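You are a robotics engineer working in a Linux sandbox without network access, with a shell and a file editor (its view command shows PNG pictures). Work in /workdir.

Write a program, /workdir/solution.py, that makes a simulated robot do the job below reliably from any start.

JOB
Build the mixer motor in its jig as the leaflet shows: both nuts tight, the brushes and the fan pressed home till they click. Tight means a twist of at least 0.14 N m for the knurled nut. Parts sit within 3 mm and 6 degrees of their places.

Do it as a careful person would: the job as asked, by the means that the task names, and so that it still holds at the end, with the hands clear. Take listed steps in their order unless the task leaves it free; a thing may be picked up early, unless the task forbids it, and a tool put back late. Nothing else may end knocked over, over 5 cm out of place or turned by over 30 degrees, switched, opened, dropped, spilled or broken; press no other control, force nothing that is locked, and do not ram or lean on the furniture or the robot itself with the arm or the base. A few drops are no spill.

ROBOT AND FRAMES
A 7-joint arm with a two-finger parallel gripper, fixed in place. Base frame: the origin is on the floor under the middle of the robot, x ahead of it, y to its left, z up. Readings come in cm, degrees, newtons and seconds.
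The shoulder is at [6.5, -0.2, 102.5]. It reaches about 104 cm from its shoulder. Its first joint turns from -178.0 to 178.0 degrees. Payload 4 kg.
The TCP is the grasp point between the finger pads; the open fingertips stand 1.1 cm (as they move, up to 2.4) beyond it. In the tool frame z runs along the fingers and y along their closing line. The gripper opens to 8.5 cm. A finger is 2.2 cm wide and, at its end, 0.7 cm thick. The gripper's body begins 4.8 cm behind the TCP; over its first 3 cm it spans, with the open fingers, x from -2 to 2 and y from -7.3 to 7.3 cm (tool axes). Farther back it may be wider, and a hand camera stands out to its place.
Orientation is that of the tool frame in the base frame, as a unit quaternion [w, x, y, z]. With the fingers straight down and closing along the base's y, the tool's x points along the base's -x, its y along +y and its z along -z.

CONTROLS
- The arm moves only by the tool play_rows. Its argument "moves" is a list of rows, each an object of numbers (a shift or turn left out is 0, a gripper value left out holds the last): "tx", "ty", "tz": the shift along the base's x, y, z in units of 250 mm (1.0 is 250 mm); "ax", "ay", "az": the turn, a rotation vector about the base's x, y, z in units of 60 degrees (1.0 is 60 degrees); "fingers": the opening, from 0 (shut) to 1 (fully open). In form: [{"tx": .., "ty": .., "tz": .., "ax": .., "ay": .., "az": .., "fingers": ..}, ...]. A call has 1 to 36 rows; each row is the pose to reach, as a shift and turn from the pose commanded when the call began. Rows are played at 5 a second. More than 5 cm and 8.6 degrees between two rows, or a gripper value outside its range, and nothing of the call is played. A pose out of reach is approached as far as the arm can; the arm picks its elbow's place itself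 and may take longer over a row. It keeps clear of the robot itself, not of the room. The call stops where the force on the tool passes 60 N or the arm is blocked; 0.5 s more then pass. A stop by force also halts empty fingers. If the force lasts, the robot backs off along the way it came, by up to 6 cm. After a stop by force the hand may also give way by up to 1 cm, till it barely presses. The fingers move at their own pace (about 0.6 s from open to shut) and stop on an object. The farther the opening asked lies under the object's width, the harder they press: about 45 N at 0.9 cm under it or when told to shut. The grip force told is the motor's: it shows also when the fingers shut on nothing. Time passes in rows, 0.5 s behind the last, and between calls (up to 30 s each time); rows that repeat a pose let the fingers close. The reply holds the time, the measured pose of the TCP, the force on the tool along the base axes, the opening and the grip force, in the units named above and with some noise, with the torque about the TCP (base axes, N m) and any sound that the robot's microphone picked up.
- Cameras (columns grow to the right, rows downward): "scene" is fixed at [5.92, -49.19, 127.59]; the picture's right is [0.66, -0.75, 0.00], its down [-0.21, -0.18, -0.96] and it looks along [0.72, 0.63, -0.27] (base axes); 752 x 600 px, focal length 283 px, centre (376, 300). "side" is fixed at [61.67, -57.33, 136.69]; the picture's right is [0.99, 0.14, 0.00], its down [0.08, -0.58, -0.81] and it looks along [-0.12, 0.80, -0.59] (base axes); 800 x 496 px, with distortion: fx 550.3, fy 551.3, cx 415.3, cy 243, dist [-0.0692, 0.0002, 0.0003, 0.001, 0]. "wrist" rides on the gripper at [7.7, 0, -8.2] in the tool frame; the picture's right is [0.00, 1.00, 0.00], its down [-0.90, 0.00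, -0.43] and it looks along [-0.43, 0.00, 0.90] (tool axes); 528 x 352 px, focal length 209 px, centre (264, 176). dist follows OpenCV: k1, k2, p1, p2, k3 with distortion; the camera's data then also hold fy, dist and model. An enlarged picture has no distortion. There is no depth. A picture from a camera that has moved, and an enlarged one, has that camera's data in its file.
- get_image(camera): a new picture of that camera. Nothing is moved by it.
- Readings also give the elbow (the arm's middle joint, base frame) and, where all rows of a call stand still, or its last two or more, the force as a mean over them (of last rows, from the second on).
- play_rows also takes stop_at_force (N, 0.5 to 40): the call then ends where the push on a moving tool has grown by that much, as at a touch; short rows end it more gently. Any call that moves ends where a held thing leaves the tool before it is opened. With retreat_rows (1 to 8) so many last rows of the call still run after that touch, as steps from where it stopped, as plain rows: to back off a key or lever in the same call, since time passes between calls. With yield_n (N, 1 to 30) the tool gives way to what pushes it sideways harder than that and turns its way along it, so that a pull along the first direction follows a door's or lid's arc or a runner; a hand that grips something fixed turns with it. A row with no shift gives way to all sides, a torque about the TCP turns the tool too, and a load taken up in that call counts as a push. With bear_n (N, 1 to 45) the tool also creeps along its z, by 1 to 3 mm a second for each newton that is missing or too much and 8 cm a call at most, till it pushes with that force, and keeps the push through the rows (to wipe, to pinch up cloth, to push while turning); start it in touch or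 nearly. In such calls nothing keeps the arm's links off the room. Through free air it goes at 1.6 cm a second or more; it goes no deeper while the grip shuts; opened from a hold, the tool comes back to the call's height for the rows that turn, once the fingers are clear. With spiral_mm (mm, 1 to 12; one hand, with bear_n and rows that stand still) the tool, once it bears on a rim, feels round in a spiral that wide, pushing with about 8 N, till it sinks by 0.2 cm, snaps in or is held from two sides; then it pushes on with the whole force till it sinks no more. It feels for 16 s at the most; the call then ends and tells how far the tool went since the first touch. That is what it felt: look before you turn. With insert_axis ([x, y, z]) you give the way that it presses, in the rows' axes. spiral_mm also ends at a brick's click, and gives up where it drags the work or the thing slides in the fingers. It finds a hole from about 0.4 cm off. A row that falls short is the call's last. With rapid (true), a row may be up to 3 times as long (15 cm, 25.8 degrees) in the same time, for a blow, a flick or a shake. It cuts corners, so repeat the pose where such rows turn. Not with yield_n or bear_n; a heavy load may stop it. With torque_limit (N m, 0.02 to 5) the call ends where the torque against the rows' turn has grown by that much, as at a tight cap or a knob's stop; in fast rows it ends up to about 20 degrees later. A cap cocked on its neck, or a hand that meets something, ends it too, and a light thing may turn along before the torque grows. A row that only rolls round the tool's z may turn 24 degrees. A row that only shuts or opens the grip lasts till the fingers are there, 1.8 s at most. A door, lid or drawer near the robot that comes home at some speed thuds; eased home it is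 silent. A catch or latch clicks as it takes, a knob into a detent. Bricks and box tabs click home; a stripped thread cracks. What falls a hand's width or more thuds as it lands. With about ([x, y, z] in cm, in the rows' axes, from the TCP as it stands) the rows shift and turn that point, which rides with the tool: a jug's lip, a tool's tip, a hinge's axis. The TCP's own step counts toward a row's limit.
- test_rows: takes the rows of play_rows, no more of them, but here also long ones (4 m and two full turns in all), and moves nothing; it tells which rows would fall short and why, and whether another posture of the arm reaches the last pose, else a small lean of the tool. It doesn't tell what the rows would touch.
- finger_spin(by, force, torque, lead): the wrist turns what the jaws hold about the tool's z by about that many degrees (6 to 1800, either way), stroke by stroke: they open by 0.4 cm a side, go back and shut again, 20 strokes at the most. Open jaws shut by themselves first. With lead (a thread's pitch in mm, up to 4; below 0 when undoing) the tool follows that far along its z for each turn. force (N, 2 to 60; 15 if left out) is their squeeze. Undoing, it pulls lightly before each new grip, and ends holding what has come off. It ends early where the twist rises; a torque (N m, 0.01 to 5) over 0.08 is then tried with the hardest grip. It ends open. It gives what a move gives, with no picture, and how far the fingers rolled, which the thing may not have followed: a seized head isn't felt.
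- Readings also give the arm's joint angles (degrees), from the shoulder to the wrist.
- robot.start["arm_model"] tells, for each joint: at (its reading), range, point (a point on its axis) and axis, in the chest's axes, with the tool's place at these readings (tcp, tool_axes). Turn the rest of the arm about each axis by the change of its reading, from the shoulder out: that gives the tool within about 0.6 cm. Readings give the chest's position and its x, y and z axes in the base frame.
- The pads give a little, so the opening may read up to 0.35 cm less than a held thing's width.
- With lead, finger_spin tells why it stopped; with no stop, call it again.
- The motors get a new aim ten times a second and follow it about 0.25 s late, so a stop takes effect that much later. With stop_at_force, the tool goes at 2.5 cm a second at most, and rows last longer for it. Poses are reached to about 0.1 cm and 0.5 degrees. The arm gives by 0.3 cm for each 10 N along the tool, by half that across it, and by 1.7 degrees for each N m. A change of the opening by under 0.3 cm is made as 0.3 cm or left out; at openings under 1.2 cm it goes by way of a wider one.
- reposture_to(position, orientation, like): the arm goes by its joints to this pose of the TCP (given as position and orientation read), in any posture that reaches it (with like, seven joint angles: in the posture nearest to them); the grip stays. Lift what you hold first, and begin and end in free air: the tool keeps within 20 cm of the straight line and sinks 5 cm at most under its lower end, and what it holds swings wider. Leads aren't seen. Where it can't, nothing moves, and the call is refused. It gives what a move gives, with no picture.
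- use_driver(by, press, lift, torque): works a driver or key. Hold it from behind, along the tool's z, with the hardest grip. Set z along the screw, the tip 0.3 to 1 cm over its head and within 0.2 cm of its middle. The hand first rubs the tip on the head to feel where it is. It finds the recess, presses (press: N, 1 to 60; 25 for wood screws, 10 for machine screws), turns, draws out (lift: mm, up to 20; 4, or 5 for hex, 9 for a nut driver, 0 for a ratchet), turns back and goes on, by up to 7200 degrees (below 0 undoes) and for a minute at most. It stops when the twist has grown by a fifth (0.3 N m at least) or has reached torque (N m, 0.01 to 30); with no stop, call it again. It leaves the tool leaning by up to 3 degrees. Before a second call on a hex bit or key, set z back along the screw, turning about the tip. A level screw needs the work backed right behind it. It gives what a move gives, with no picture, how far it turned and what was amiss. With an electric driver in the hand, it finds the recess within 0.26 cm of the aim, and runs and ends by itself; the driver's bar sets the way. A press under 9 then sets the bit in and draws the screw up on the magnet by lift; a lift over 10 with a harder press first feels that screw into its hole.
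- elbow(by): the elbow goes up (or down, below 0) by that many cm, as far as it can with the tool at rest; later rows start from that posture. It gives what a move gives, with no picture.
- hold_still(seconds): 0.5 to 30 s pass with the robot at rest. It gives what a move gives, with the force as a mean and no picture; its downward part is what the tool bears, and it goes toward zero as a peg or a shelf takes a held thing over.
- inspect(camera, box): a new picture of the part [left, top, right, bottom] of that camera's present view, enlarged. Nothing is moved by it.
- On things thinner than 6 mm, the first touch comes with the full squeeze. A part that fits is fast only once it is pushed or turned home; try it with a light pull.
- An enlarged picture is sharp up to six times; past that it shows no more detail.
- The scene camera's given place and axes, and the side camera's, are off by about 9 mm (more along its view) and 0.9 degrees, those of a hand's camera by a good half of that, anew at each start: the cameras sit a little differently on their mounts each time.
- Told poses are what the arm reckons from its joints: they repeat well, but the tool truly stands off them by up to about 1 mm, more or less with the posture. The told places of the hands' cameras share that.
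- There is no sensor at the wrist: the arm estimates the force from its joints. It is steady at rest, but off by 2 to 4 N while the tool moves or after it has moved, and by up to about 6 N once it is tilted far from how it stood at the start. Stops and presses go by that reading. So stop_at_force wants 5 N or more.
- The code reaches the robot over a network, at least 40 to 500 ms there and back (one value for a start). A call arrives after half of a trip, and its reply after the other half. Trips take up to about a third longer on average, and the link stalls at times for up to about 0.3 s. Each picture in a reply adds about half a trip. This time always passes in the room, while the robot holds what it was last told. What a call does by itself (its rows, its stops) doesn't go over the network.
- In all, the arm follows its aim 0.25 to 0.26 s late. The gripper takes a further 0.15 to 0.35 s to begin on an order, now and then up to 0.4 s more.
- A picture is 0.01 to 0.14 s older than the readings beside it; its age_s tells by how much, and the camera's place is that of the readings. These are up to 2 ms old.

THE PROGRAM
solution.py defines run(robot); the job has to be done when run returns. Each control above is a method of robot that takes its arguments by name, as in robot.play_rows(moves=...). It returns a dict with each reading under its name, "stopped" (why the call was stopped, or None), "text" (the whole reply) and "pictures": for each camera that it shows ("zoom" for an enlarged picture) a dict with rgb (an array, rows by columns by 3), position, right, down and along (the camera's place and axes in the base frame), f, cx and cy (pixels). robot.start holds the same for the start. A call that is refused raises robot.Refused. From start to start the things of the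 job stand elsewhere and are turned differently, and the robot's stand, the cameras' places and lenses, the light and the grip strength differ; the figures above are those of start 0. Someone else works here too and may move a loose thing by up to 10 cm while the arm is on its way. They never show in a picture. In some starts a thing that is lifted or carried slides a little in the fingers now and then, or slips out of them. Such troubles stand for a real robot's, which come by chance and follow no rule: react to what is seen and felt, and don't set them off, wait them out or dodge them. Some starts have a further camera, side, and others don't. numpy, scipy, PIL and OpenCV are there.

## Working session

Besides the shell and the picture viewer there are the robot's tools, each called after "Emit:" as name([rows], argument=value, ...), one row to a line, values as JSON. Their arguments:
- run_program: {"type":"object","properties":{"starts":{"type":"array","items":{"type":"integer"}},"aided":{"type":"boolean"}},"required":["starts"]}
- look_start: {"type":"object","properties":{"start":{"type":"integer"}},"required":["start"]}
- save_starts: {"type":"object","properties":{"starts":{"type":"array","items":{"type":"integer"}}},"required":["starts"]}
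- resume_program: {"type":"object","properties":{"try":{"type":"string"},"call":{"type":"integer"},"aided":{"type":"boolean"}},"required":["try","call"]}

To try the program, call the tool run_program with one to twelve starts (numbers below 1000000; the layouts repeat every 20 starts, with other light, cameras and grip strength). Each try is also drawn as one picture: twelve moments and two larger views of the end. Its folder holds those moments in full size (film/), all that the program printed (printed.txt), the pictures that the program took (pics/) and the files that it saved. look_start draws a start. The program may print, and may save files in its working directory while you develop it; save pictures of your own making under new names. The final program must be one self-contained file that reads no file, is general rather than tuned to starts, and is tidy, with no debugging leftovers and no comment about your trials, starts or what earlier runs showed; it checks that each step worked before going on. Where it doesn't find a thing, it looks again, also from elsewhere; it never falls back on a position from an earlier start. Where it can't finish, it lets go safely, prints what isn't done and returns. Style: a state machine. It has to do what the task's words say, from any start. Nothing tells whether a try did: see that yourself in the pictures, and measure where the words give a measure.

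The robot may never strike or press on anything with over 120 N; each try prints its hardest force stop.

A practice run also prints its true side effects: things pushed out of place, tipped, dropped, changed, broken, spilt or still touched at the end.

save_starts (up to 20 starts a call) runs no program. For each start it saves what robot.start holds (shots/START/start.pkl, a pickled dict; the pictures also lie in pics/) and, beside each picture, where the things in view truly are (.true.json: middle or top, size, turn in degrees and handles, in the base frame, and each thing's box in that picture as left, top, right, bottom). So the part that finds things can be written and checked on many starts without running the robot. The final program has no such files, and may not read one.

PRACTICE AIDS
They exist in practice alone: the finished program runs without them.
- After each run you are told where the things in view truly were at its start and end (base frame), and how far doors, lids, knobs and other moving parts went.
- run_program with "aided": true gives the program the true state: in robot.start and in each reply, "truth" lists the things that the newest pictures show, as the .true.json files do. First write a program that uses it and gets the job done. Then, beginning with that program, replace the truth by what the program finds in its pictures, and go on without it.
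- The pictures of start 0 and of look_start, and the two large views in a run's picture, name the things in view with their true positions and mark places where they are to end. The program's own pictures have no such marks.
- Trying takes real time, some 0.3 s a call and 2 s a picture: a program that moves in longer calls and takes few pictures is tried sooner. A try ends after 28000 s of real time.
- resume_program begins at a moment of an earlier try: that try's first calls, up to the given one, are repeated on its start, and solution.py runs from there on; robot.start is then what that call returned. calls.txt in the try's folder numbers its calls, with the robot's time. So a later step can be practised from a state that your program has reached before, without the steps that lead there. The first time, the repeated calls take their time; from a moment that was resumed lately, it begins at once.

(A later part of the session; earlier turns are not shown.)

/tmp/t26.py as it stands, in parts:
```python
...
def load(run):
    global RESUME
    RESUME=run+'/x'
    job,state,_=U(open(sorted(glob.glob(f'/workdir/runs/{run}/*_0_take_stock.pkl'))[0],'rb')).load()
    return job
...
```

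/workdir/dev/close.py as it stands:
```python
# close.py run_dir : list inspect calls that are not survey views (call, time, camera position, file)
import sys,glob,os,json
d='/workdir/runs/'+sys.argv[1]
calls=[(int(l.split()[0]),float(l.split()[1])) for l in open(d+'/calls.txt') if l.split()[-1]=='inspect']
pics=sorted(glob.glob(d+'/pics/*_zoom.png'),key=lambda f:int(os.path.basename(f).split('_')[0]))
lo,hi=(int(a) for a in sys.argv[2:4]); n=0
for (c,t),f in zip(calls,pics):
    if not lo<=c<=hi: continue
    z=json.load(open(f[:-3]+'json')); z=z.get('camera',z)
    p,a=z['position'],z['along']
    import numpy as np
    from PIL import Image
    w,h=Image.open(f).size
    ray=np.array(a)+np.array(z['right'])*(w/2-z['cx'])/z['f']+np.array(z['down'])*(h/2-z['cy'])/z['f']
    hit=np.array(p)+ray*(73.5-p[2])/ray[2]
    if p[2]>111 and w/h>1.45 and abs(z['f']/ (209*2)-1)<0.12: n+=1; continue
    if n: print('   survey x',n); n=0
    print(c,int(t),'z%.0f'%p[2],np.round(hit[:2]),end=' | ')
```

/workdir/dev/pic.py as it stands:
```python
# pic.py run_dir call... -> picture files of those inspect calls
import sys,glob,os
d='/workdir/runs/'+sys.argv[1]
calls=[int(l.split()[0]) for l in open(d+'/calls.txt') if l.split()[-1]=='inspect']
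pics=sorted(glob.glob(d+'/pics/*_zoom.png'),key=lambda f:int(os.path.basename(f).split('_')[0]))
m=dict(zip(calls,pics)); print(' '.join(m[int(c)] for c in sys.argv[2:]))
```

Emit:
run_program(starts=[420,421,422,423,424,425,426,427,428,429])

```text
start 420: the program ran to its end; ended at 1572 s after 676 calls; force stops 0; side effects: none; picture: runs/095_start420/film.png
truly, at the start (base frame, cm): lower bracket middle [65.4, 28.6, 80.3], turned -40.0 degrees; sealed bearing middle [48.6, 6.5, 73.7], turned -92.0 degrees; mixer armature middle [45.2, 65.8, 73.8], turned 61.0 degrees; air baffle middle [43.6, 53.8, 72.8], turned 18.0 degrees; field coil middle [53.5, 39.3, 75.6], turned -100.0 degrees; upper bracket middle [41.6, 28.5, 73.7], turned -44.0 degrees; sealed bearing middle [48.4, 0.5, 73.7], turned -92.0 degrees; spacer sleeve middle [65.8, 19.4, 74.1], turned -167.0 degrees; spacer sleeve middle [57.8, 27.0, 74.1], turned -179.0 degrees; knurled nut middle [77.9, -7.8, 72.8], turned -47.0 degrees; carbon brush middle [65.5, 6.0, 72.7], turned -93.0 degrees; knurled nut middle [48.3, -12.9, 72.8], turned 24.0 degrees; carbon brush middle [62.4, -4.5, 72.7], turned -75.0 degrees; cooling fan middle [57.1, -10.6, 72.8], turned 50.0 degrees; parts board middle [44.9, 0.6, 73.0], turned -92.0 degrees
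truly, at the end (base frame, cm): lower bracket middle [49.8, 25.0, 81.3], turned -91.0 degrees; sealed bearing middle [49.8, 25.0, 75.1], turned -146.0 degrees; mixer armature middle [49.8, 25.0, 82.6], turned 79.0 degrees; air baffle middle [49.8, 25.0, 77.5], turned 89.0 degrees; field coil middle [49.8, 25.0, 80.9], turned -91.0 degrees; upper bracket middle [49.8, 25.0, 86.9], turned -91.0 degrees; sealed bearing middle [49.8, 25.0, 88.9], turned -48.0 degrees; spacer sleeve middle [49.7, 21.1, 85.5], turned -127.0 degrees; spacer sleeve middle [49.9, 28.9, 85.5], turned -151.0 degrees; knurled nut middle [49.8, 21.1, 89.0], turned -6.0 degrees; carbon brush middle [46.5, 25.0, 86.0], turned -91.0 degrees; knurled nut middle [49.9, 28.9, 89.0], turned 59.0 degrees; carbon brush middle [53.1, 24.9, 86.0], turned 89.0 degrees; cooling fan middle [49.8, 25.0, 90.9], turned 119.0 degrees; parts board middle [44.9, 0.6, 73.0], turned -92.0 degrees

start 421: the program ran to its end; ended at 1528 s after 717 calls; force stops 0; side effects: none; picture: runs/095_start421/film.png
truly, at the start (base frame, cm): lower bracket middle [32.9, 61.8, 80.3], turned -40.0 degrees; sealed bearing middle [47.8, 29.2, 73.7], turned -48.0 degrees; mixer armature middle [5.2, 72.6, 73.8], turned 47.0 degrees; air baffle middle [2.7, 63.8, 72.8], turned -28.0 degrees; field coil middle [17.5, 49.1, 75.6], turned 8.0 degrees; upper bracket middle [43.2, 55.0, 73.7], turned -58.0 degrees; sealed bearing middle [51.8, 24.7, 73.7], turned -48.0 degrees; spacer sleeve middle [33.0, 31.9, 74.1], turned 58.0 degrees; spacer sleeve middle [59.8, 8.8, 74.1], turned 172.0 degrees; knurled nut middle [51.1, 33.7, 72.8], turned 4.0 degrees; carbon brush middle [60.2, 29.2, 72.7],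 turned -71.0 degrees; knurled nut middle [60.8, 36.2, 72.8], turned 57.0 degrees; carbon brush middle [68.8, 29.4, 72.7], turned -70.0 degrees; cooling fan middle [53.3, 47.0, 72.8], turned 13.0 degrees; drilled block middle [18.2, 67.7, 73.2], turned -45.0 degrees; parts board middle [49.2, 22.4, 73.0], turned -48.0 degrees
truly, at the end (base frame, cm): lower bracket middle [35.2, 42.3, 81.3], turned -46.0 degrees; sealed bearing middle [35.2, 42.3, 75.1], turned -37.0 degrees; mixer armature middle [35.2, 42.3, 82.7], turned -135.0 degrees; air baffle middle [35.2, 42.2, 77.5], turned -46.0 degrees; field coil middle [35.3, 42.2, 80.9], turned 134.0 degrees; upper bracket middle [35.2, 42.3, 86.9], turned -46.0 degrees; sealed bearing middle [35.2, 42.3, 88.9], turned -31.0 degrees; spacer sleeve middle [32.5, 45.1, 85.5], turned 143.0 degrees; spacer sleeve middle [37.9, 39.5, 85.5], turned -91.0 degrees; knurled nut middle [32.5, 45.1, 89.0], turned 54.0 degrees; carbon brush middle [32.9, 40.0, 86.0], turned -46.0 degrees; knurled nut middle [37.9, 39.5, 89.0], turned 102.0 degrees; carbon brush middle [37.6, 44.6, 86.0], turned 134.0 degrees; cooling fan middle [35.2, 42.3, 90.9], turned 46.0 degrees; parts board middle [49.2, 22.4, 73.0], turned -48.0 degrees

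start 422: the program ran to its end; ended at 1518 s after 643 calls; force stops 0; side effects: none; picture: runs/095_start422/film.png
truly, at the start (base frame, cm): lower bracket middle [8.2, 80.3, 80.3], turned -126.0 degrees; sealed bearing middle [44.1, 33.1, 73.7], turned -34.0 degrees; mixer armature middle [30.6, 62.4, 73.8], turned -123.0 degrees; air baffle middle [2.5, 67.0, 72.8], turned -34.0 degrees; field coil middle [19.9, 60.4, 75.6], turned 147.0 degrees; upper bracket middle [48.3, 54.6, 73.7], turned -106.0 degrees; sealed bearing middle [49.1, 29.8, 73.7], turned -34.0 degrees; spacer sleeve middle [47.8, 26.2, 74.9], turned 175.0 degrees; spacer sleeve middle [26.1, 40.5, 72.6], turned -44.0 degrees; knurled nut middle [39.6, 50.5, 72.8], turned -28.0 degrees; carbon brush middle [51.3, 40.3, 72.7], turned -22.0 degrees; knurled nut middle [21.4, 44.7, 72.8], turned 73.0 degrees; carbon brush middle [58.5, 34.2, 72.7], turned -47.0 degrees; cooling fan middle [66.4, 33.2, 72.8], turned 58.0 degrees; drilled block middle [14.7, 71.3, 73.2], turned -45.0 degrees
truly, at the end (base frame, cm): lower bracket middle [31.7, 45.8, 81.3], turned 134.0 degrees; sealed bearing middle [31.7, 45.8, 75.1], turned -16.0 degrees; mixer armature middle [31.7, 45.8, 82.6], turned -121.0 degrees; air baffle middle [31.6, 45.8, 77.5], turned -45.0 degrees; field coil middle [31.7, 45.8, 80.9], turned 135.0 degrees; upper bracket middle [31.7, 45.9, 86.9], turned -45.0 degrees; sealed bearing middle [31.7, 45.8, 88.9], turned -25.0 degrees; spacer sleeve middle [28.9, 48.6, 85.5], turned -115.0 degrees; spacer sleeve middle [34.4, 43.1, 85.5], turned -110.0 degrees; knurled nut middle [34.4, 43.0, 89.0], turned -21.0 degrees; carbon brush middle [34.0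, 48.2, 86.0], turned 135.0 degrees; knurled nut middle [28.9, 48.6, 89.0], turned 66.0 degrees; carbon brush middle [29.4, 43.6, 86.0], turned -45.0 degrees; cooling fan middle [31.7, 45.8, 90.9], turned 135.0 degrees; parts board middle [47.1, 26.8, 73.0], turned -34.0 degrees

start 423: the program ran to its end; ended at 1963 s after 961 calls; force stops 0; side effects: none; picture: runs/095_start423/film.png
truly, at the start (base frame, cm): lower bracket middle [20.2, 60.5, 80.3], turned -160.0 degrees; sealed bearing middle [46.5, 38.7, 73.7], turned -45.0 degrees; mixer armature middle [37.5, 59.8, 73.8], turned 75.0 degrees; field coil middle [43.4, 67.3, 75.6], turned 142.0 degrees; upper bracket middle [42.4, 51.9, 73.7], turned -149.0 degrees; sealed bearing middle [50.8, 34.5, 73.7], turned -45.0 degrees; spacer sleeve middle [19.5, 50.3, 74.1], turned -149.0 degrees; spacer sleeve middle [33.4, 36.5, 74.1], turned -144.0 degrees; knurled nut middle [24.2, 49.5, 72.8], turned -159.0 degrees; carbon brush middle [59.4, 37.2, 72.7], turned -50.0 degrees; knurled nut middle [62.6, 45.9, 72.8], turned -173.0 degrees; carbon brush middle [66.2, 43.6, 72.7], turned -30.0 degrees; cooling fan middle [56.3, 18.0, 72.8], turned -106.0 degrees; parts board middle [48.3, 32.0, 73.0], turned -45.0 degrees
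truly, at the end (base frame, cm): lower bracket middle [35.2, 49.4, 81.3], turned 134.0 degrees; mixer armature middle [35.2, 49.4, 82.6], turned 120.0 degrees; air baffle middle [35.2, 49.4, 77.5], turned -46.0 degrees; field coil middle [35.2, 49.4, 80.9], turned 134.0 degrees; upper bracket middle [35.3, 49.4, 86.9], turned -46.0 degrees; spacer sleeve middle [32.5, 52.1, 85.5], turned -120.0 degrees; spacer sleeve middle [38.0, 46.6, 85.5], turned -78.0 degrees; knurled nut middle [37.9, 46.6, 89.0], turned 167.0 degrees; carbon brush middle [37.6, 51.7, 86.0], turned 134.0 degrees; knurled nut middle [32.5, 52.1, 89.0], turned -76.0 degrees; carbon brush middle [32.9, 47.1, 86.0], turned -46.0 degrees; cooling fan middle [35.2, 49.4, 90.9], turned -45.0 degrees; parts board middle [48.3, 32.0, 73.0], turned -45.0 degrees

start 424: the program ran to its end; ended at 2116 s after 951 calls; force stops 0; side effects: none; picture: runs/095_start424/film.png
truly, at the start (base frame, cm): lower bracket middle [28.5, 55.6, 80.3], turned 73.0 degrees; sealed bearing middle [42.8, 29.3, 73.7], turned -45.0 degrees; mixer armature middle [8.2, 73.8, 73.8], turned -37.0 degrees; air baffle middle [5.1, 54.9, 72.8], turned -149.0 degrees; field coil middle [16.2, 48.4, 75.6], turned -57.0 degrees; upper bracket middle [27.6, 34.1, 73.7], turned -135.0 degrees; sealed bearing middle [47.0, 25.0, 73.7], turned -45.0 degrees; spacer sleeve middle [39.2, 32.2, 73.2], turned -118.0 degrees; spacer sleeve middle [37.9, 16.3, 74.1], turned -92.0 degrees; knurled nut middle [61.0, 29.4, 72.8], turned 90.0 degrees; carbon brush middle [55.7, 40.1, 72.7], turned -42.0 degrees; knurled nut middle [55.5, 33.0, 72.8], turned 134.0 degrees; carbon brush middle [58.5, 36.5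, 72.7], turned -52.0 degrees; cooling fan middle [46.1, 43.4, 72.8], turned -175.0 degrees; parts board middle [44.5, 22.6, 73.0], turned -45.0 degrees; drilled block middle [14.7, 64.2, 73.2], turned -45.0 degrees
truly, at the end (base frame, cm): lower bracket middle [31.6, 38.7, 81.3], turned 135.0 degrees; mixer armature middle [31.7, 38.7, 82.6], turned -135.0 degrees; air baffle middle [31.7, 38.7, 77.5], turned -45.0 degrees; field coil middle [31.6, 38.7, 80.9], turned -46.0 degrees; upper bracket middle [31.7, 38.7, 86.9], turned -46.0 degrees; spacer sleeve middle [28.9, 41.5, 85.5], turned -134.0 degrees; spacer sleeve middle [34.4, 35.9, 85.5], turned -14.0 degrees; knurled nut middle [34.4, 36.0, 89.0], turned 153.0 degrees; carbon brush middle [29.3, 36.4, 86.0], turned -45.0 degrees; knurled nut middle [28.9, 41.5, 89.0], turned -177.0 degrees; carbon brush middle [34.0, 41.0, 86.0], turned 135.0 degrees; cooling fan middle [31.6, 38.7, 90.9], turned -105.0 degrees; parts board middle [44.4, 23.1, 73.0], turned -46.0 degrees

start 425: the program ran to its end; ended at 1625 s after 743 calls; force stops 0; side effects: none; picture: runs/095_start425/film.png
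truly, at the start (base frame, cm): lower bracket middle [41.2, 60.5, 80.3], turned 128.0 degrees; sealed bearing middle [50.1, 28.8, 73.7], turned -54.0 degrees; mixer armature middle [25.2, 64.6, 73.8], turned -149.0 degrees; air baffle middle [30.4, 52.4, 72.8], turned 67.0 degrees; field coil middle [22.7, 40.9, 75.6], turned 92.0 degrees; upper bracket middle [58.4, 34.6, 73.7], turned -72.0 degrees; sealed bearing middle [53.6, 23.9, 73.7], turned -54.0 degrees; spacer sleeve middle [69.1, 35.5, 74.1], turned -17.0 degrees; spacer sleeve middle [59.3, 6.3, 74.1], turned 33.0 degrees; knurled nut middle [59.9, 11.6, 72.8], turned -49.0 degrees; carbon brush middle [69.3, 30.8, 72.7], turned -53.0 degrees; knurled nut middle [60.5, 44.1, 72.8], turned 42.0 degrees; carbon brush middle [70.2, 20.6, 72.7], turned -33.0 degrees; cooling fan middle [43.0, 47.6, 72.8], turned -117.0 degrees; parts board middle [50.8, 21.9, 73.0], turned -54.0 degrees
truly, at the end (base frame, cm): lower bracket middle [38.7, 38.8, 81.3], turned 134.0 degrees; sealed bearing middle [38.8, 38.8, 75.1], turned -43.0 degrees; mixer armature middle [38.8, 38.8, 82.6], turned -125.0 degrees; air baffle middle [38.7, 38.8, 77.5], turned 134.0 degrees; field coil middle [38.7, 38.7, 80.9], turned 135.0 degrees; upper bracket middle [38.8, 38.7, 86.9], turned -46.0 degrees; sealed bearing middle [38.8, 38.8, 88.9], turned -49.0 degrees; spacer sleeve middle [36.0, 41.5, 85.5], turned 59.0 degrees; spacer sleeve middle [41.5, 36.0, 85.5], turned 130.0 degrees; knurled nut middle [41.5, 36.0, 89.0], turned 87.0 degrees; carbon brush middle [36.4, 36.4, 86.0], turned -46.0 degrees; knurled nut middle [36.0, 41.6, 89.0], turned 118.0 degrees; carbon brush middle [41.1, 41.0, 86.0], turned 135.0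 degrees; cooling fan middle [38.8, 38.8, 90.9], turned -45.0 degrees; parts board middle [50.8, 21.9, 73.0], turned -54.0 degrees

start 426: the program ran to its end; ended at 1625 s after 721 calls; force stops 0; side effects: none; picture: runs/095_start426/film.png
truly, at the start (base frame, cm): lower bracket middle [51.7, 51.0, 80.3], turned 38.0 degrees; sealed bearing middle [50.7, 26.3, 73.7], turned -45.0 degrees; mixer armature middle [28.2, 43.5, 73.9], turned 109.0 degrees; air baffle middle [25.2, 52.2, 72.8], turned -85.0 degrees; field coil middle [43.9, 59.5, 75.6], turned -121.0 degrees; upper bracket middle [60.9, 38.3, 73.7], turned 24.0 degrees; sealed bearing middle [55.0, 22.1, 73.7], turned -45.0 degrees; spacer sleeve middle [68.4, 22.0, 74.1], turned 166.0 degrees; spacer sleeve middle [52.7, 43.0, 74.1], turned -78.0 degrees; knurled nut middle [33.2, 31.5, 72.8], turned 120.0 degrees; carbon brush middle [60.0, 25.7, 72.7], turned -17.0 degrees; knurled nut middle [46.7, 23.8, 73.6], turned 60.0 degrees; carbon brush middle [72.1, 27.7, 72.7], turned -17.0 degrees; cooling fan middle [75.5, 24.0, 72.8], turned 123.0 degrees; parts board middle [52.5, 19.6, 73.0], turned -45.0 degrees
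truly, at the end (base frame, cm): lower bracket middle [38.7, 38.8, 81.3], turned -46.0 degrees; mixer armature middle [38.8, 38.8, 82.6], turned -135.0 degrees; air baffle middle [38.8, 38.7, 77.5], turned -46.0 degrees; field coil middle [38.8, 38.8, 80.9], turned -46.0 degrees; upper bracket middle [38.8, 38.8, 86.9], turned 134.0 degrees; spacer sleeve middle [36.1, 41.6, 85.5], turned -110.0 degrees; spacer sleeve middle [41.5, 36.0, 85.5], turned -135.0 degrees; knurled nut middle [41.5, 36.0, 89.0], turned 93.0 degrees; carbon brush middle [41.1, 41.1, 86.0], turned 134.0 degrees; knurled nut middle [36.0, 41.6, 89.0], turned 110.0 degrees; carbon brush middle [36.4, 36.5, 86.0], turned -46.0 degrees; cooling fan middle [38.8, 38.8, 90.9], turned -135.0 degrees; parts board middle [52.5, 19.6, 73.0], turned -45.0 degrees

start 427: the program ran to its end; ended at 1632 s after 675 calls; force stops 0; side effects: none; picture: runs/095_start427/film.png
truly, at the start (base frame, cm): lower bracket middle [4.7, 64.6, 80.3], turned -94.0 degrees; sealed bearing middle [47.7, 32.3, 73.7], turned -55.0 degrees; mixer armature middle [20.5, 44.4, 74.0], turned 89.0 degrees; air baffle middle [21.8, 37.9, 72.8], turned -51.0 degrees; field coil middle [33.0, 61.1, 75.6], turned -35.0 degrees; upper bracket middle [44.0, 51.4, 73.7], turned 61.0 degrees; sealed bearing middle [51.2, 27.4, 73.7], turned -55.0 degrees; spacer sleeve middle [41.5, 62.5, 74.1], turned -147.0 degrees; spacer sleeve middle [27.5, 53.6, 74.1], turned 175.0 degrees; knurled nut middle [66.8, 29.7, 72.8], turned -134.0 degrees; carbon brush middle [61.9, 38.6, 72.7], turned -67.0 degrees; knurled nut middle [54.0, 50.0, 72.8], turned 119.0 degrees; carbon brush middle [63.0, 19.9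, 72.7], turned -54.0 degrees; cooling fan middle [40.5, 29.1, 73.9], turned -82.0 degrees; parts board middle [48.3, 25.4, 73.0], turned -55.0 degrees
truly, at the end (base frame, cm): lower bracket middle [35.2, 42.3, 81.3], turned 134.0 degrees; mixer armature middle [35.2, 42.3, 82.6], turned -135.0 degrees; air baffle middle [35.2, 42.3, 77.5], turned -46.0 degrees; field coil middle [35.2, 42.3, 80.9], turned -46.0 degrees; upper bracket middle [35.2, 42.4, 86.9], turned 134.0 degrees; sealed bearing middle [35.2, 42.3, 88.8], turned -11.0 degrees; spacer sleeve middle [32.5, 45.1, 85.5], turned -103.0 degrees; spacer sleeve middle [37.9, 39.5, 85.5], turned -149.0 degrees; knurled nut middle [32.5, 45.1, 89.0], turned -80.0 degrees; carbon brush middle [37.6, 44.6, 86.0], turned 134.0 degrees; knurled nut middle [37.9, 39.5, 89.0], turned 140.0 degrees; carbon brush middle [32.9, 40.1, 86.0], turned -46.0 degrees; cooling fan middle [35.2, 42.3, 90.9], turned -45.0 degrees; parts board middle [48.3, 25.5, 73.0], turned -55.0 degrees

start 428: the program ran to its end; ended at 1554 s after 745 calls; force stops 0; side effects: none; picture: runs/095_start428/film.png
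truly, at the start (base frame, cm): lower bracket middle [67.3, 32.8, 80.3], turned 66.0 degrees; sealed bearing middle [54.1, 25.2, 73.7], turned -42.0 degrees; mixer armature middle [31.3, 41.8, 73.8], turned 136.0 degrees; air baffle middle [23.4, 46.7, 72.8], turned 72.0 degrees; field coil middle [38.5, 57.3, 75.6], turned -97.0 degrees; upper bracket middle [58.9, 45.0, 73.7], turned 142.0 degrees; sealed bearing middle [58.6, 21.2, 73.7], turned -42.0 degrees; spacer sleeve middle [64.7, 5.1, 74.1], turned 125.0 degrees; spacer sleeve middle [33.1, 29.8, 74.1], turned 123.0 degrees; knurled nut middle [51.4, 39.7, 72.8], turned -162.0 degrees; carbon brush middle [67.1, 23.2, 72.7], turned -45.0 degrees; knurled nut middle [39.3, 24.4, 72.8], turned -134.0 degrees; carbon brush middle [73.3, 28.0, 72.7], turned -22.0 degrees; cooling fan middle [76.2, 22.5, 72.8], turned -167.0 degrees; parts board middle [56.3, 18.6, 73.0], turned -42.0 degrees
truly, at the end (base frame, cm): lower bracket middle [42.3, 35.2, 81.3], turned 136.0 degrees; sealed bearing middle [42.3, 35.2, 75.1], turned -38.0 degrees; mixer armature middle [42.3, 35.2, 82.6], turned 45.0 degrees; air baffle middle [42.3, 35.2, 77.5], turned -44.0 degrees; field coil middle [42.3, 35.2, 80.9], turned 136.0 degrees; upper bracket middle [42.3, 35.2, 86.9], turned 136.0 degrees; sealed bearing middle [42.3, 35.2, 88.9], turned -20.0 degrees; spacer sleeve middle [45.1, 32.5, 85.5], turned -135.0 degrees; spacer sleeve middle [39.5, 37.9, 85.5], turned 150.0 degrees; knurled nut middle [39.5, 38.0, 89.0], turned -121.0 degrees; carbon brush middle [40.0, 32.9, 86.0], turned -44.0 degrees; knurled nut middle [45.1, 32.5, 89.0], turned 163.0 degrees; carbon brush middle [44.6, 37.6, 86.0], turned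 136.0 degrees; cooling fan middle [42.3, 35.2, 90.9], turned -104.0 degrees; parts board middle [56.3, 18.6, 73.0], turned -42.0 degrees

start 429: the program ran to its end; ended at 1046 s after 499 calls; force stops 0; side effects: none; picture: runs/095_start429/film.png
truly, at the start (base frame, cm): lower bracket middle [39.7, 67.7, 80.3], turned 36.0 degrees; sealed bearing middle [57.1, 35.2, 73.7], turned -45.0 degrees; mixer armature middle [42.8, 78.6, 73.8], turned -137.0 degrees; air baffle middle [14.6, 68.1, 72.8], turned -74.0 degrees; field coil middle [50.4, 58.1, 75.6], turned -127.0 degrees; upper bracket middle [65.4, 39.9, 73.7], turned 37.0 degrees; sealed bearing middle [61.4, 31.0, 73.7], turned -45.0 degrees; spacer sleeve middle [55.1, 51.1, 74.1], turned -122.0 degrees; spacer sleeve middle [38.6, 41.2, 74.1], turned 107.0 degrees; knurled nut middle [68.0, 20.3, 72.8], turned 55.0 degrees; carbon brush middle [70.5, 33.8, 72.7], turned -45.0 degrees; knurled nut middle [41.0, 37.9, 72.8], turned 68.0 degrees; carbon brush middle [74.1, 30.2, 72.7], turned -45.0 degrees; cooling fan middle [70.4, 29.7, 73.6], turned -109.0 degrees; drilled block middle [28.8, 71.3, 73.2], turned -45.0 degrees
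truly, at the end (base frame, cm): lower bracket middle [45.8, 45.8, 81.3], turned -45.0 degrees; sealed bearing middle [45.8, 45.9, 75.2], turned -34.0 degrees; mixer armature middle [52.1, 83.5, 73.8], turned -151.0 degrees; air baffle middle [45.9, 45.8, 77.5], turned -45.0 degrees; field coil middle [45.9, 45.8, 80.9], turned -45.0 degrees; upper bracket middle [65.4, 39.9, 73.7], turned 37.0 degrees; sealed bearing middle [61.4, 31.0, 73.7], turned -45.0 degrees; spacer sleeve middle [55.1, 51.1, 74.1], turned -122.0 degrees; spacer sleeve middle [38.6, 41.2, 74.1], turned 107.0 degrees; knurled nut middle [68.0, 20.3, 72.8], turned 55.0 degrees; carbon brush middle [70.5, 33.8, 72.7], turned -45.0 degrees; knurled nut middle [41.0, 37.9, 72.8], turned 68.0 degrees; carbon brush middle [74.1, 30.2, 72.7], turned -45.0 degrees; cooling fan middle [70.4, 29.7, 73.6], turned -109.0 degrees
Not done: armature, sleeve, sleeve, upper bracket, upper bearing, nut, nut, brush, brush, fan. Stopped because the fingers missed the armature.
```

```bash
cd /workdir; cmp solution.py /tmp/solution_v095.py && echo same; python dev/close.py 095_start429 200 499; echo; sed -n '225,300p' runs/095_start429/calls.txt | awk '{printf "%s:%s:%s ", $1,$2,substr($NF,1,4)}'
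```

```text
same
202 342 z101 [55. 36.] | 204 344 z101 [56. 36.] | 206 346 z101 [54. 35.] | 207 346 z101 [50. 40.] | 212 351 z100 [54. 36.] | 219 368 z101 [45. 44.] | 221 372 z95 [48. 47.] | 223 379 z97 [51. 57.] | 225 383 z100 [50. 59.] | 227 387 z92 [49. 57.] | 233 394 z87 [49. 56.] | 235 397 z91 [48. 54.] | 237 408 z106 [55. 36.] | 238 409 z106 [49. 42.] | 244 416 z104 [54. 37.] | 253 440 z102 [45. 42.] | 255 444 z99 [50. 48.] | 257 448 z99 [42. 79.] | 259 453 z97 [44. 78.] | 261 469 z85 [44. 77.] | 265 475 z82 [45. 77.] | 267 477 z86 [44. 81.] |    survey x 27
326 574 z98 [50. 82.] | 328 579 z97 [50. 82.] | 330 599 z82 [49. 84.] | 339 614 z97 [51. 81.] | 341 619 z97 [50. 82.] | 343 635 z85 [49. 83.] | 353 651 z97 [50. 82.] | 355 656 z97 [51. 81.] | 357 673 z84 [51. 82.] | 366 689 z97 [51. 81.] | 368 695 z97 [50. 82.] | 370 709 z84 [52. 80.] | 380 724 z97 [50. 82.] | 382 729 z97 [51. 81.] | 384 748 z85 [51. 80.] | 390 757 z83 [52. 80.] | 392 759 z87 [55. 83.] | 393 760 z86 [55. 82.] | 397 766 z83 [53. 79.] | 402 776 z93 [53. 81.] | 404 779 z93 [53. 80.] | 406 799 z86 [50. 84.] | 413 811 z96 [51. 83.] | 415 816 z94 [52. 82.] | 417 833 z80 [50. 86.] | 425 847 z97 [51. 82.] | 427 850 z97 [51. 83.] | 429 871 z84 [52. 82.] | 438 888 z97 [52. 82.] | 440 892 z97 [51. 83.] | 442 908 z84 [53. 81.] | 452 923 z96 [51. 83.] | 454 928 z94 [52. 82.] | 456 948 z86 [51. 84.] | 464 964 z97 [51. 83.] | 466 969 z94 [52. 82.] | 468 984 z80 [52. 82.] | 474 991 z78 [52. 83.] | 476 994 z82 [ 45. 100.] | 477 994 z82 [51. 90.] | 481 1000 z78 [55. 78.] | 482 1001 z78 [55. 79.] | 487 1011 z95 [54. 81.] | 489 1015 z91 [53. 82.] | 491 1031 z88 [53. 81.] | 
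225:383.4:insp 226:387.3:play 227:387.5:insp 228:390.7:play 229:391.6:play 230:392.5:play 231:393.4:play 232:394.7:play 233:394.9:insp 234:397.0:play 235:397.2:insp 236:407.9:play 237:408.1:insp 238:409.2:insp 239:411.5:play 240:412.8:play 241:414.4:play 242:415.4:play 243:416.3:play 244:416.5:insp 245:420.4:play 246:428.3:play 247:429.7:play 248:431.0:play 249:433.1:play 250:434.9:play 251:438.7:play 252:440.2:play 253:440.4:insp 254:444.2:play 255:444.3:insp 256:448.5:play 257:448.7:insp 258:453.0:play 259:453.2:insp 260:469.1:play 261:469.2:insp 262:472.6:play 263:473.5:play 264:474.8:play 265:475.0:insp 266:477.0:play 267:477.3:insp 268:483.9:play 269:485.4:play 270:488.9:play 271:494.2:play 272:494.4:insp 273:496.4:play 274:496.6:insp 275:498.6:play 276:498.8:insp 277:500.7:play 278:500.9:insp 279:503.0:play 280:503.2:insp 281:505.3:play 282:505.5:insp 283:507.7:play 284:507.9:insp 285:509.9:play 286:510.1:insp 287:512.4:play 288:512.5:insp 289:514.6:play 290:514.8:insp 291:516.8:play 292:516.9:insp 293:519.1:play 294:519.3:insp 295:521.2:play 296:521.4:insp 297:523.6:play 298:523.8:insp 299:526.0:play 300:526.2:insp 
```

View /workdir/runs/095_start429/film.png

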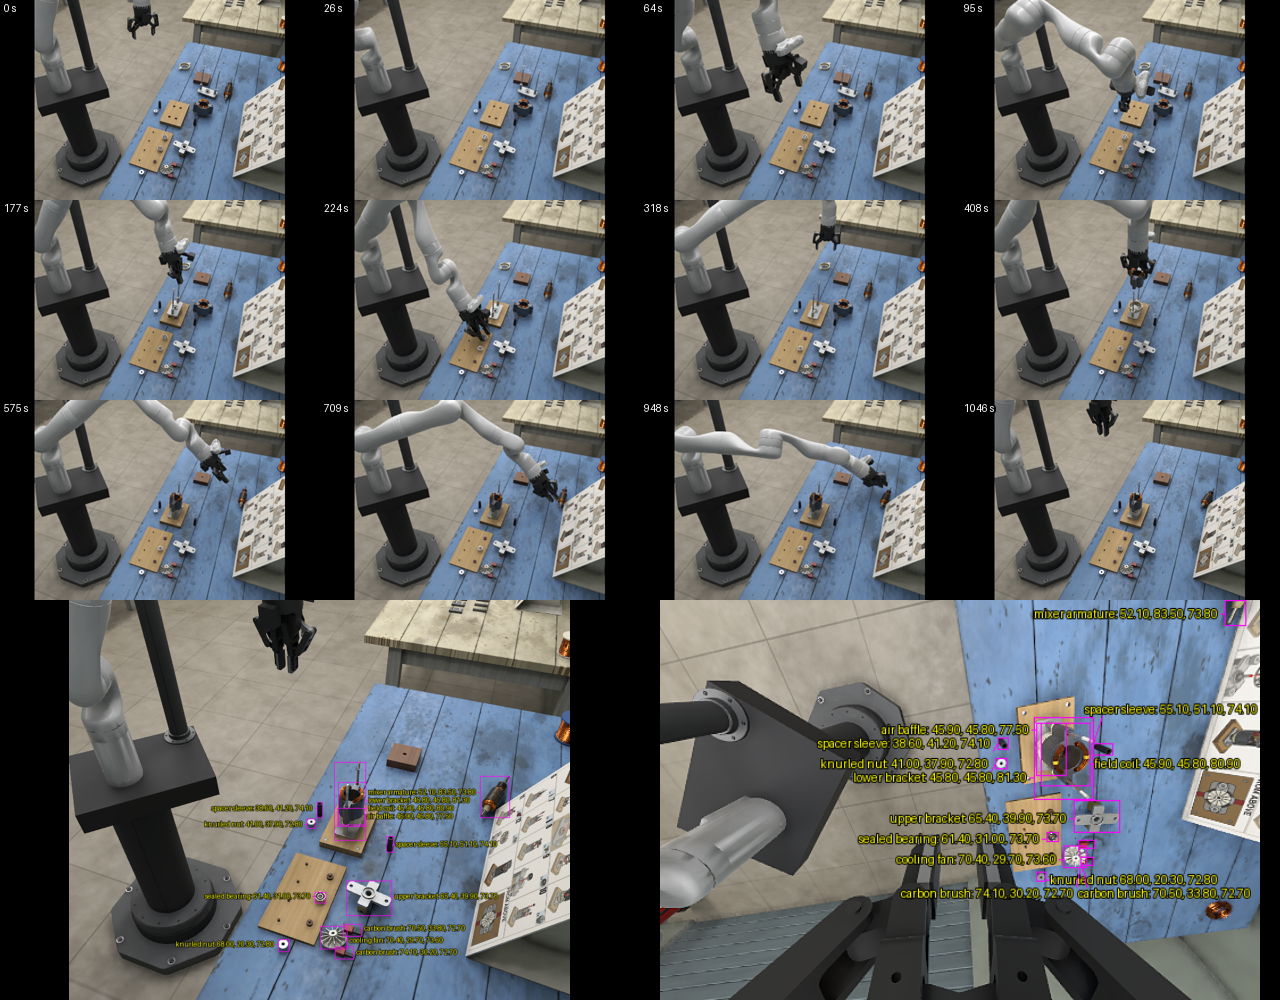

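```bash
cd /workdir; python dev/mont.py /tmp/m1.png 4 0.62 $(python dev/pic.py 095_start429 265 267 326 330 343 357 384 390 392 397 474 482); sed -n '264,270p;329,338p' runs/095_start429/calls.txt | cut -c1-200; sed -n 1,203p src/40_arm.py
```

```text
264 474.8 s play_rows
265 475.0 s inspect
266 477.0 s play_rows
267 477.3 s inspect
268 483.9 s play_rows
269 485.4 s play_rows
270 488.9 s play_rows
329 599.8 s play_rows
330 599.9 s inspect
331 603.1 s play_rows
332 604.0 s play_rows
333 604.9 s play_rows
334 606.4 s play_rows
335 607.8 s play_rows
336 610.0 s play_rows
337 612.7 s play_rows
338 614.2 s play_rows


# ---------------------------------------------------------------- the arm

FULL_OPEN = 8.5


class Trouble(Exception):
    """Something went otherwise than planned. `remedy` is the state that deals with it."""

    def __init__(self, what, remedy="recover"):
        super().__init__(what)
        self.remedy = remedy


class Eye:
    """Where the hand camera sits on the tool, as told and as calibrated, and how it renders the table's blue."""

    def __init__(self, told):
        self.told, self.mount, self.doubt = told, told, 1.0
        self.table = None


def camera_pose(picture):
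    axes = np.column_stack([picture["right"], picture["down"], picture["along"]])
    return pose(picture["position"], Rotation.from_matrix(axes).as_matrix())


class Arm:
    def __init__(self, robot):
        self.robot, self.heard, self.gripping = robot, [], False
        self.read(robot.start)
        self.aim, self.asked = self.tool, self.opening
        model, chest = robot.start["arm_model"], np.array(robot.start["chest position"])
        points = np.array(model["point"]) + chest
        self.shoulder = np.r_[points[0, :2], points[1, 2]]
        self.upper_arm = np.linalg.norm(points[3] - points[1])
        self.forearm = np.linalg.norm(points[5] - points[3])
        self.hand = np.linalg.norm(np.array(model["tcp"]) + chest - points[5])
        self.axles = list(zip(points, model["axis"], model["at"]))
        self.modelled = pose(model["tcp"] + chest, np.transpose(model["tool_axes"]))
        self.lens = robot.start["pictures"]["wrist"]
        self.eye = Eye(inv(self.tool) @ camera_pose(self.lens))

    def read(self, reply):
        w, x, y, z = reply["orientation"]
        self.tool = pose(reply["position"], Rotation.from_quat([x, y, z, w]).as_matrix())
        self.force, self.torque = np.array(reply["ft_force"]), np.array(reply["torque"])
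        self.opening, self.joints = reply["width"], reply["joint angles"]
        self.stopped, self.text = reply["stopped"], reply["text"]
        self.listen(reply)
        return reply

    def listen(self, reply):
        for line in re.findall(r"^heard: (.*)$", reply["text"], re.MULTILINE):
            self.heard = self.heard + re.findall(r"\w+", line)
        return reply

    @property
    def shied(self):
        """Whether the last move ended only because the arm came near the robot's own stand."""
        return "robot's body" in (self.stopped or "")

    @property
    def twisted(self):
        """Whether the wrist or the shoulder has gone over into its mirrored posture, where it soon meets its limits."""
        return self.joints[5] < 0 and abs(self.joints[4]) > 95 or abs(self.joints[2]) > 90

    # -- what the arm can reach

    def polar(self, tool):
        """Bearing, distance and height round the shoulder, then the tool's lean (two numbers) and roll."""
        offset = tool[:3, 3] - self.shoulder
        local = turn(Z, -heading(offset)) @ tool[:3, :3]
        lean = swing(-Z, local[:, 2])
        roll = heading(lean.T @ local[:, 0])
        return np.r_[heading(offset), np.hypot(*offset[:2]), tool[2, 3], rotvec(lean)[:2], roll]

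    def here(self):
        """The tool's polar pose, its roll counted on past half a turn as the wrist has it."""
        polar = self.polar(self.tool)
        if abs(polar[5]) > 140 and polar[5] * self.joints[6] < 0:
            polar[5] -= 360 * np.sign(polar[5])
        return polar

    def from_polar(self, polar):
        bearing, distance, height, lean_x, lean_y, roll = polar
        lean = Rotation.from_rotvec([lean_x, lean_y, 0], degrees=True).as_matrix()
        position = np.r_[(self.shoulder + turn(Z, bearing) @ X * distance)[:2], height]
        return pose(position, turn(Z, bearing) @ lean @ tool_down(roll))

    def from_joints(self, joints):
        tool = self.modelled
        for (point, axis, at), angle in reversed(list(zip(self.axles, joints))):
            tool = pose(point) @ spin(axis, angle - at) @ pose(-point) @ tool
        return tool

    def spare(self, tool):
        """How much reach is to spare (cm), at the elbow or at the wrist."""
        x, y, z = (tool[:3, 3] - self.hand * tool[:3, 2] - self.shoulder).tolist()
        out, length, a, b = math.hypot(x, y), math.hypot(x, y, z), self.upper_arm, self.forearm
        cosine = (b * b + length * length - a * a) / (2 * b * length)
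        droop = math.acos(min(1.0, max(-1.0, cosine))) - math.asin(z / length)
        fold = between((x, y, -out * math.tan(droop)) if droop < math.pi / 2 else -Z, tool[:3, 2])
        return min(a + b - 0.6 - length, length - 27, out - 20, (114 - fold) / 3)

    # -- moving

    def play(self, poses, opening=None, base=None, **options):
        """Play poses as rows. They count from the measured pose unless `base` is given."""
        base = self.tool if base is None else base
        if opening is not None:
            self.asked = float(np.clip(opening, 0, FULL_OPEN))
        for first in range(0, len(poses), 36):
            rows = []
            for p in poses[first:first + 36]:
                numbers = np.r_[(p[:3, 3] - base[:3, 3]) / 25, rotvec(p @ inv(base)) / 60]
                rows.append(dict(zip(("tx", "ty", "tz", "ax", "ay", "az"), map(float, numbers))))
                if opening is not None:
                    rows[-1]["fingers"] = self.asked / FULL_OPEN
                if len(rows) > 1 and np.linalg.norm(numbers[3:]) > 2.9:
                    break
            self.read(self.robot.play_rows(moves=rows, **options))
            base = self.aim = self.tool if self.stopped else poses[first + len(rows) - 1]
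            if self.gripping and (self.opening < self.asked + 0.1 or "left the tool" in (self.stopped or "")):
                note("LOST", width=self.opening, asked=self.asked, at=self.tool[:3, 3], text=self.stopped, heard=self.heard)
                self.gripping = False
                raise Trouble("the part slipped out of the fingers", "slipped")
            if self.stopped:
                return False
            if len(rows) < len(poses[first:first + 36]):
                return self.play(poses[first + len(rows):], None, base, **options)
        return True

    @staticmethod
    def line(start, goal, step=4.0, angle=7.5):
        rows = max(apart(start, goal) / step, np.linalg.norm(rotvec(goal @ inv(start))) / angle)
        count = max(1, math.ceil(rows))
        return [blend(start, goal, (i + 1) / count) for i in range(count)]

    def go(self, goal, step=4.0, opening=None, **options):
        return self.play(self.line(self.tool, goal, step), opening, **options)

    def push(self, offset, step=0.2, **options):
        """Move the commanded pose on by an offset, whatever the tool has met."""
        return self.play(self.line(self.aim, pose(offset) @ self.aim, step), base=self.aim, **options)

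    def set_fingers(self, opening):
        self.play([self.aim], opening, base=self.aim)

    def raise_elbow(self, slack):
        """Bring the elbow back to its top if the upper arm has turned by more than `slack`."""
        if slack < abs(self.joints[2]) < 90:
            self.read(self.robot.elbow(by=25))

    def go_by_joints(self, goal, like):
        x, y, z, w = Rotation.from_matrix(goal[:3, :3]).as_quat().tolist()
        try:
            self.read(self.robot.reposture_to(position=goal[:3, 3].tolist(), orientation=[w, x, y, z],
                                              like=[float(angle) for angle in like]))
        except self.robot.Refused:
            return False
        note("REPOSTURE", joints=self.joints, like=like)
        self.aim = self.tool
        return True

    def reposture(self, roll=None):
        """Take the usual posture, elbow up and wrist unturned, at a pose close by.

        Where that can't be done in one go, the wrist is straightened and turned back in hops, and then bent down.
        """
        bearing, _, height, _, _, rolled = self.polar(self.tool).tolist()
        roll = np.clip(rolled, -140, 140) if roll is None else roll
        for distance, rise, turned_to in itertools.product((45, 51, 40), (0, 5), (roll, 0, 90, -90)):
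            goal = self.from_polar([bearing, distance, height + rise, 0, 0, turned_to])
            if self.go_by_joints(goal, (bearing, 10, 0, 90, 0, 80, turned_to)):
                return
        note("REPOSTURE refused", joints=self.joints)
        straight = (bearing, 10, 0, 100, 0, math.copysign(15, self.joints[5]), roll)
        hops = [self.go_by_joints(self.from_joints(hop), hop) for hop in np.linspace(self.joints, straight, 6)[1:]]
        if hops[-1]:
            self.play([self.from_joints(step) for step in np.linspace(straight, (bearing, 18, 0, 73, 0, 89, roll), 20)])
        note("REPOSTURE by rows", hops=hops, joints=self.joints)

    # -- seeing

    def look(self, box):
        picture = self.listen(self.robot.inspect(camera="wrist", box=[int(round(b)) for b in box]))["pictures"]["zoom"]
        camera = camera_pose(picture)
        return View(picture, camera @ inv(self.eye.told), self.opening, self.eye)

    def look_at(self, points, margin=0.6):
        """An enlarged picture that takes in these points."""
        height, width = self.lens["rgb"].shape[:2]
        local = carry(inv(self.tool @ self.eye.mount), points)
        depth = np.maximum(local[:, 2:], 3.0)
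        pixels = local[:, :2] / depth * self.lens["f"] + (self.lens["cx"], self.lens["cy"])
        pixels = np.clip(pixels, 0, (width, height))
        rim = margin * self.lens["f"] / depth.min()
        share = np.clip(((np.ptp(pixels, axis=0) + 2 * rim) / (width, height)).max(), 1 / 6, 0.9)
        size = share * np.array([width, height])
        corner = np.clip((pixels.min(0) + pixels.max(0) - size) / 2, 0, (width, height) - size)
        return self.look(np.r_[corner, corner + size])
```

View /tmp/m1.png

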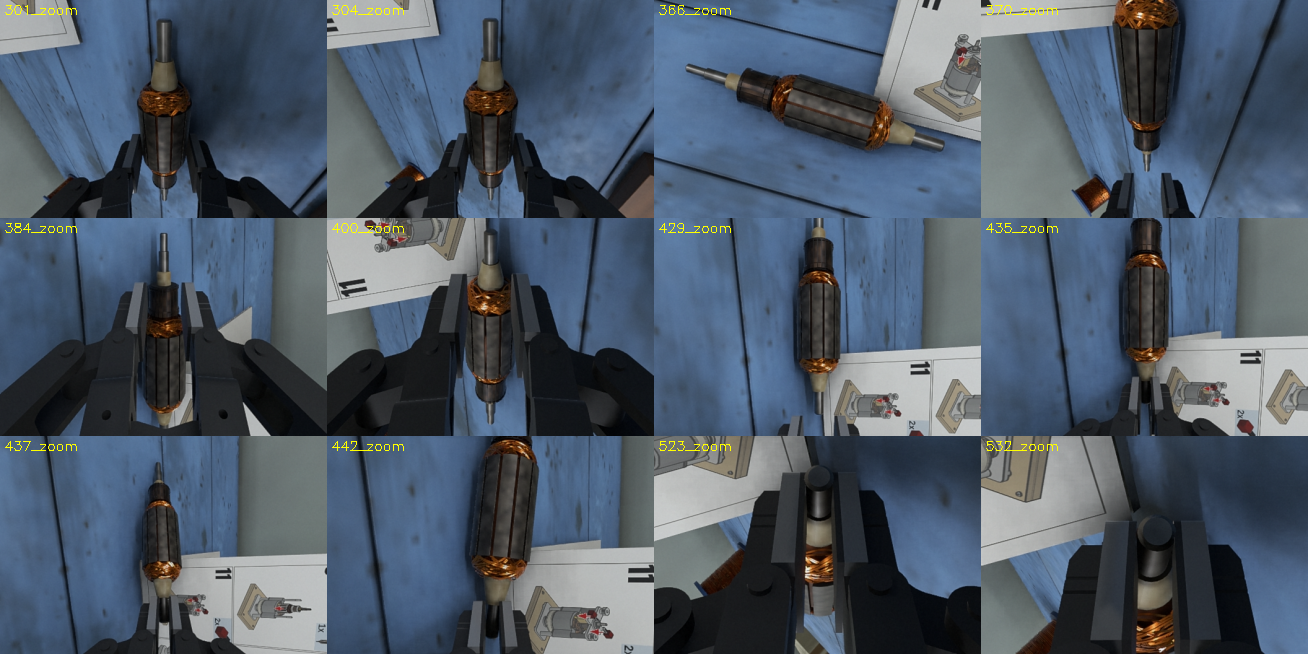

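```bash
cd /workdir; cat > /tmp/vb.py <<'E'
import sys,glob,os,json,numpy as np,cv2
from PIL import Image
rows=[]
for st,xy in ((423,(35.2,49.4)),(424,(31.7,38.7)),(426,(38.8,38.8)),(427,(35.2,42.3))):
    d=f'/workdir/runs/095_start{st}'
    L=[l.split() for l in open(d+'/calls.txt')]
    calls=[int(l[0]) for l in L if l[-1]=='inspect']; spin=min(int(l[0]) for l in L if l[-1]=='finger_spin')
    pics=sorted(glob.glob(d+'/pics/*_zoom.png'),key=lambda f:int(os.path.basename(f).split('_')[0]))
    def centred(f,z0):
        z=json.load(open(f[:-3]+'json')); z=z.get('camera',z); w,h=Image.open(f).size
        q=np.array([*xy,z0])-z['position']; dep=q@z['along']
        return np.hypot(q@z['right']-(w/2-z['cx'])/z['f']*dep,q@z['down']-(h/2-z['cy'])/z['f']*dep)<0.6 and dep>15.5 and w/z['f']*dep<16
    out=[]
    for z0,hi in ((75.1,spin),(88.9,spin)):
        ok=[centred(f,z0) for f in pics]
        pairs=[i for i in range(len(pics)-1) if ok[i] and ok[i+1] and calls[i+1]-calls[i]>1 and calls[i]<hi]
        for i in (pairs[-1],pairs[-1]+1):
            im=cv2.resize(cv2.imread(pics[i]),(330,220)); cv2.putText(im,f'{st} c{calls[i]}',(3,15),0,.5,(0,255,255),1); out.append(im)
    rows.append(np.hstack(out))
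cv2.imwrite('/tmp/m1.png',np.vstack(rows))
E
python /tmp/vb.py; for s in 420 421 422 423 424 425 426 427 428 429; do echo $s surveys: $(python dev/close.py 095_start$s 0 2000 | grep -o "survey x [0-9]*" | awk '$3>10' | wc -l); done
```

```text
420 surveys: 1
421 surveys: 2
422 surveys: 1
423 surveys: 3
424 surveys: 3
425 surveys: 2
426 surveys: 1
427 surveys: 1
428 surveys: 2
429 surveys: 2Traceback (most recent call last):
  File "/tmp/vb.py", line 17, in <module>
    for i in (pairs[-1],pairs[-1]+1):
              ~~~~~^^^^
IndexError: list index out of range
```

View /tmp/m1.png

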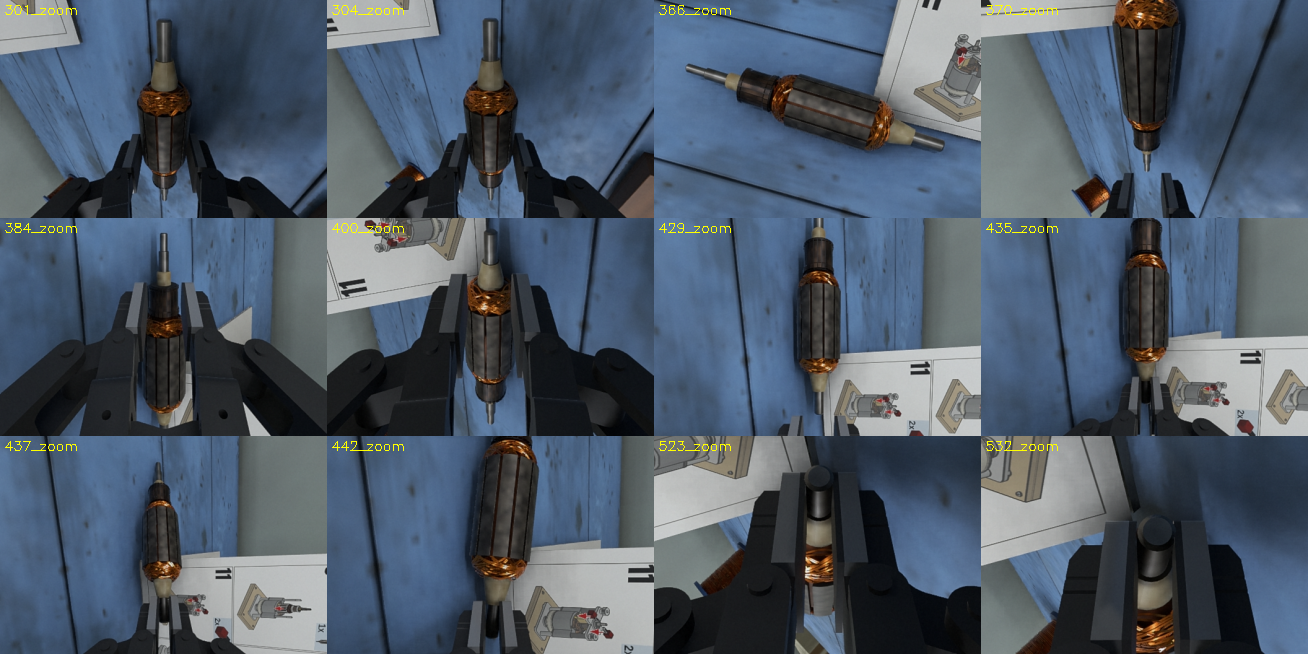

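```bash
cd /workdir; sed -i 's/<0.6 and dep>15.5 and w\/z\[.f.\]\*dep<16/<1.0 and dep>14.5 and w\/z["f"]*dep<13.5/' /tmp/vb.py; rm /tmp/m1.png; python /tmp/vb.py
```

```text
(no output)
```

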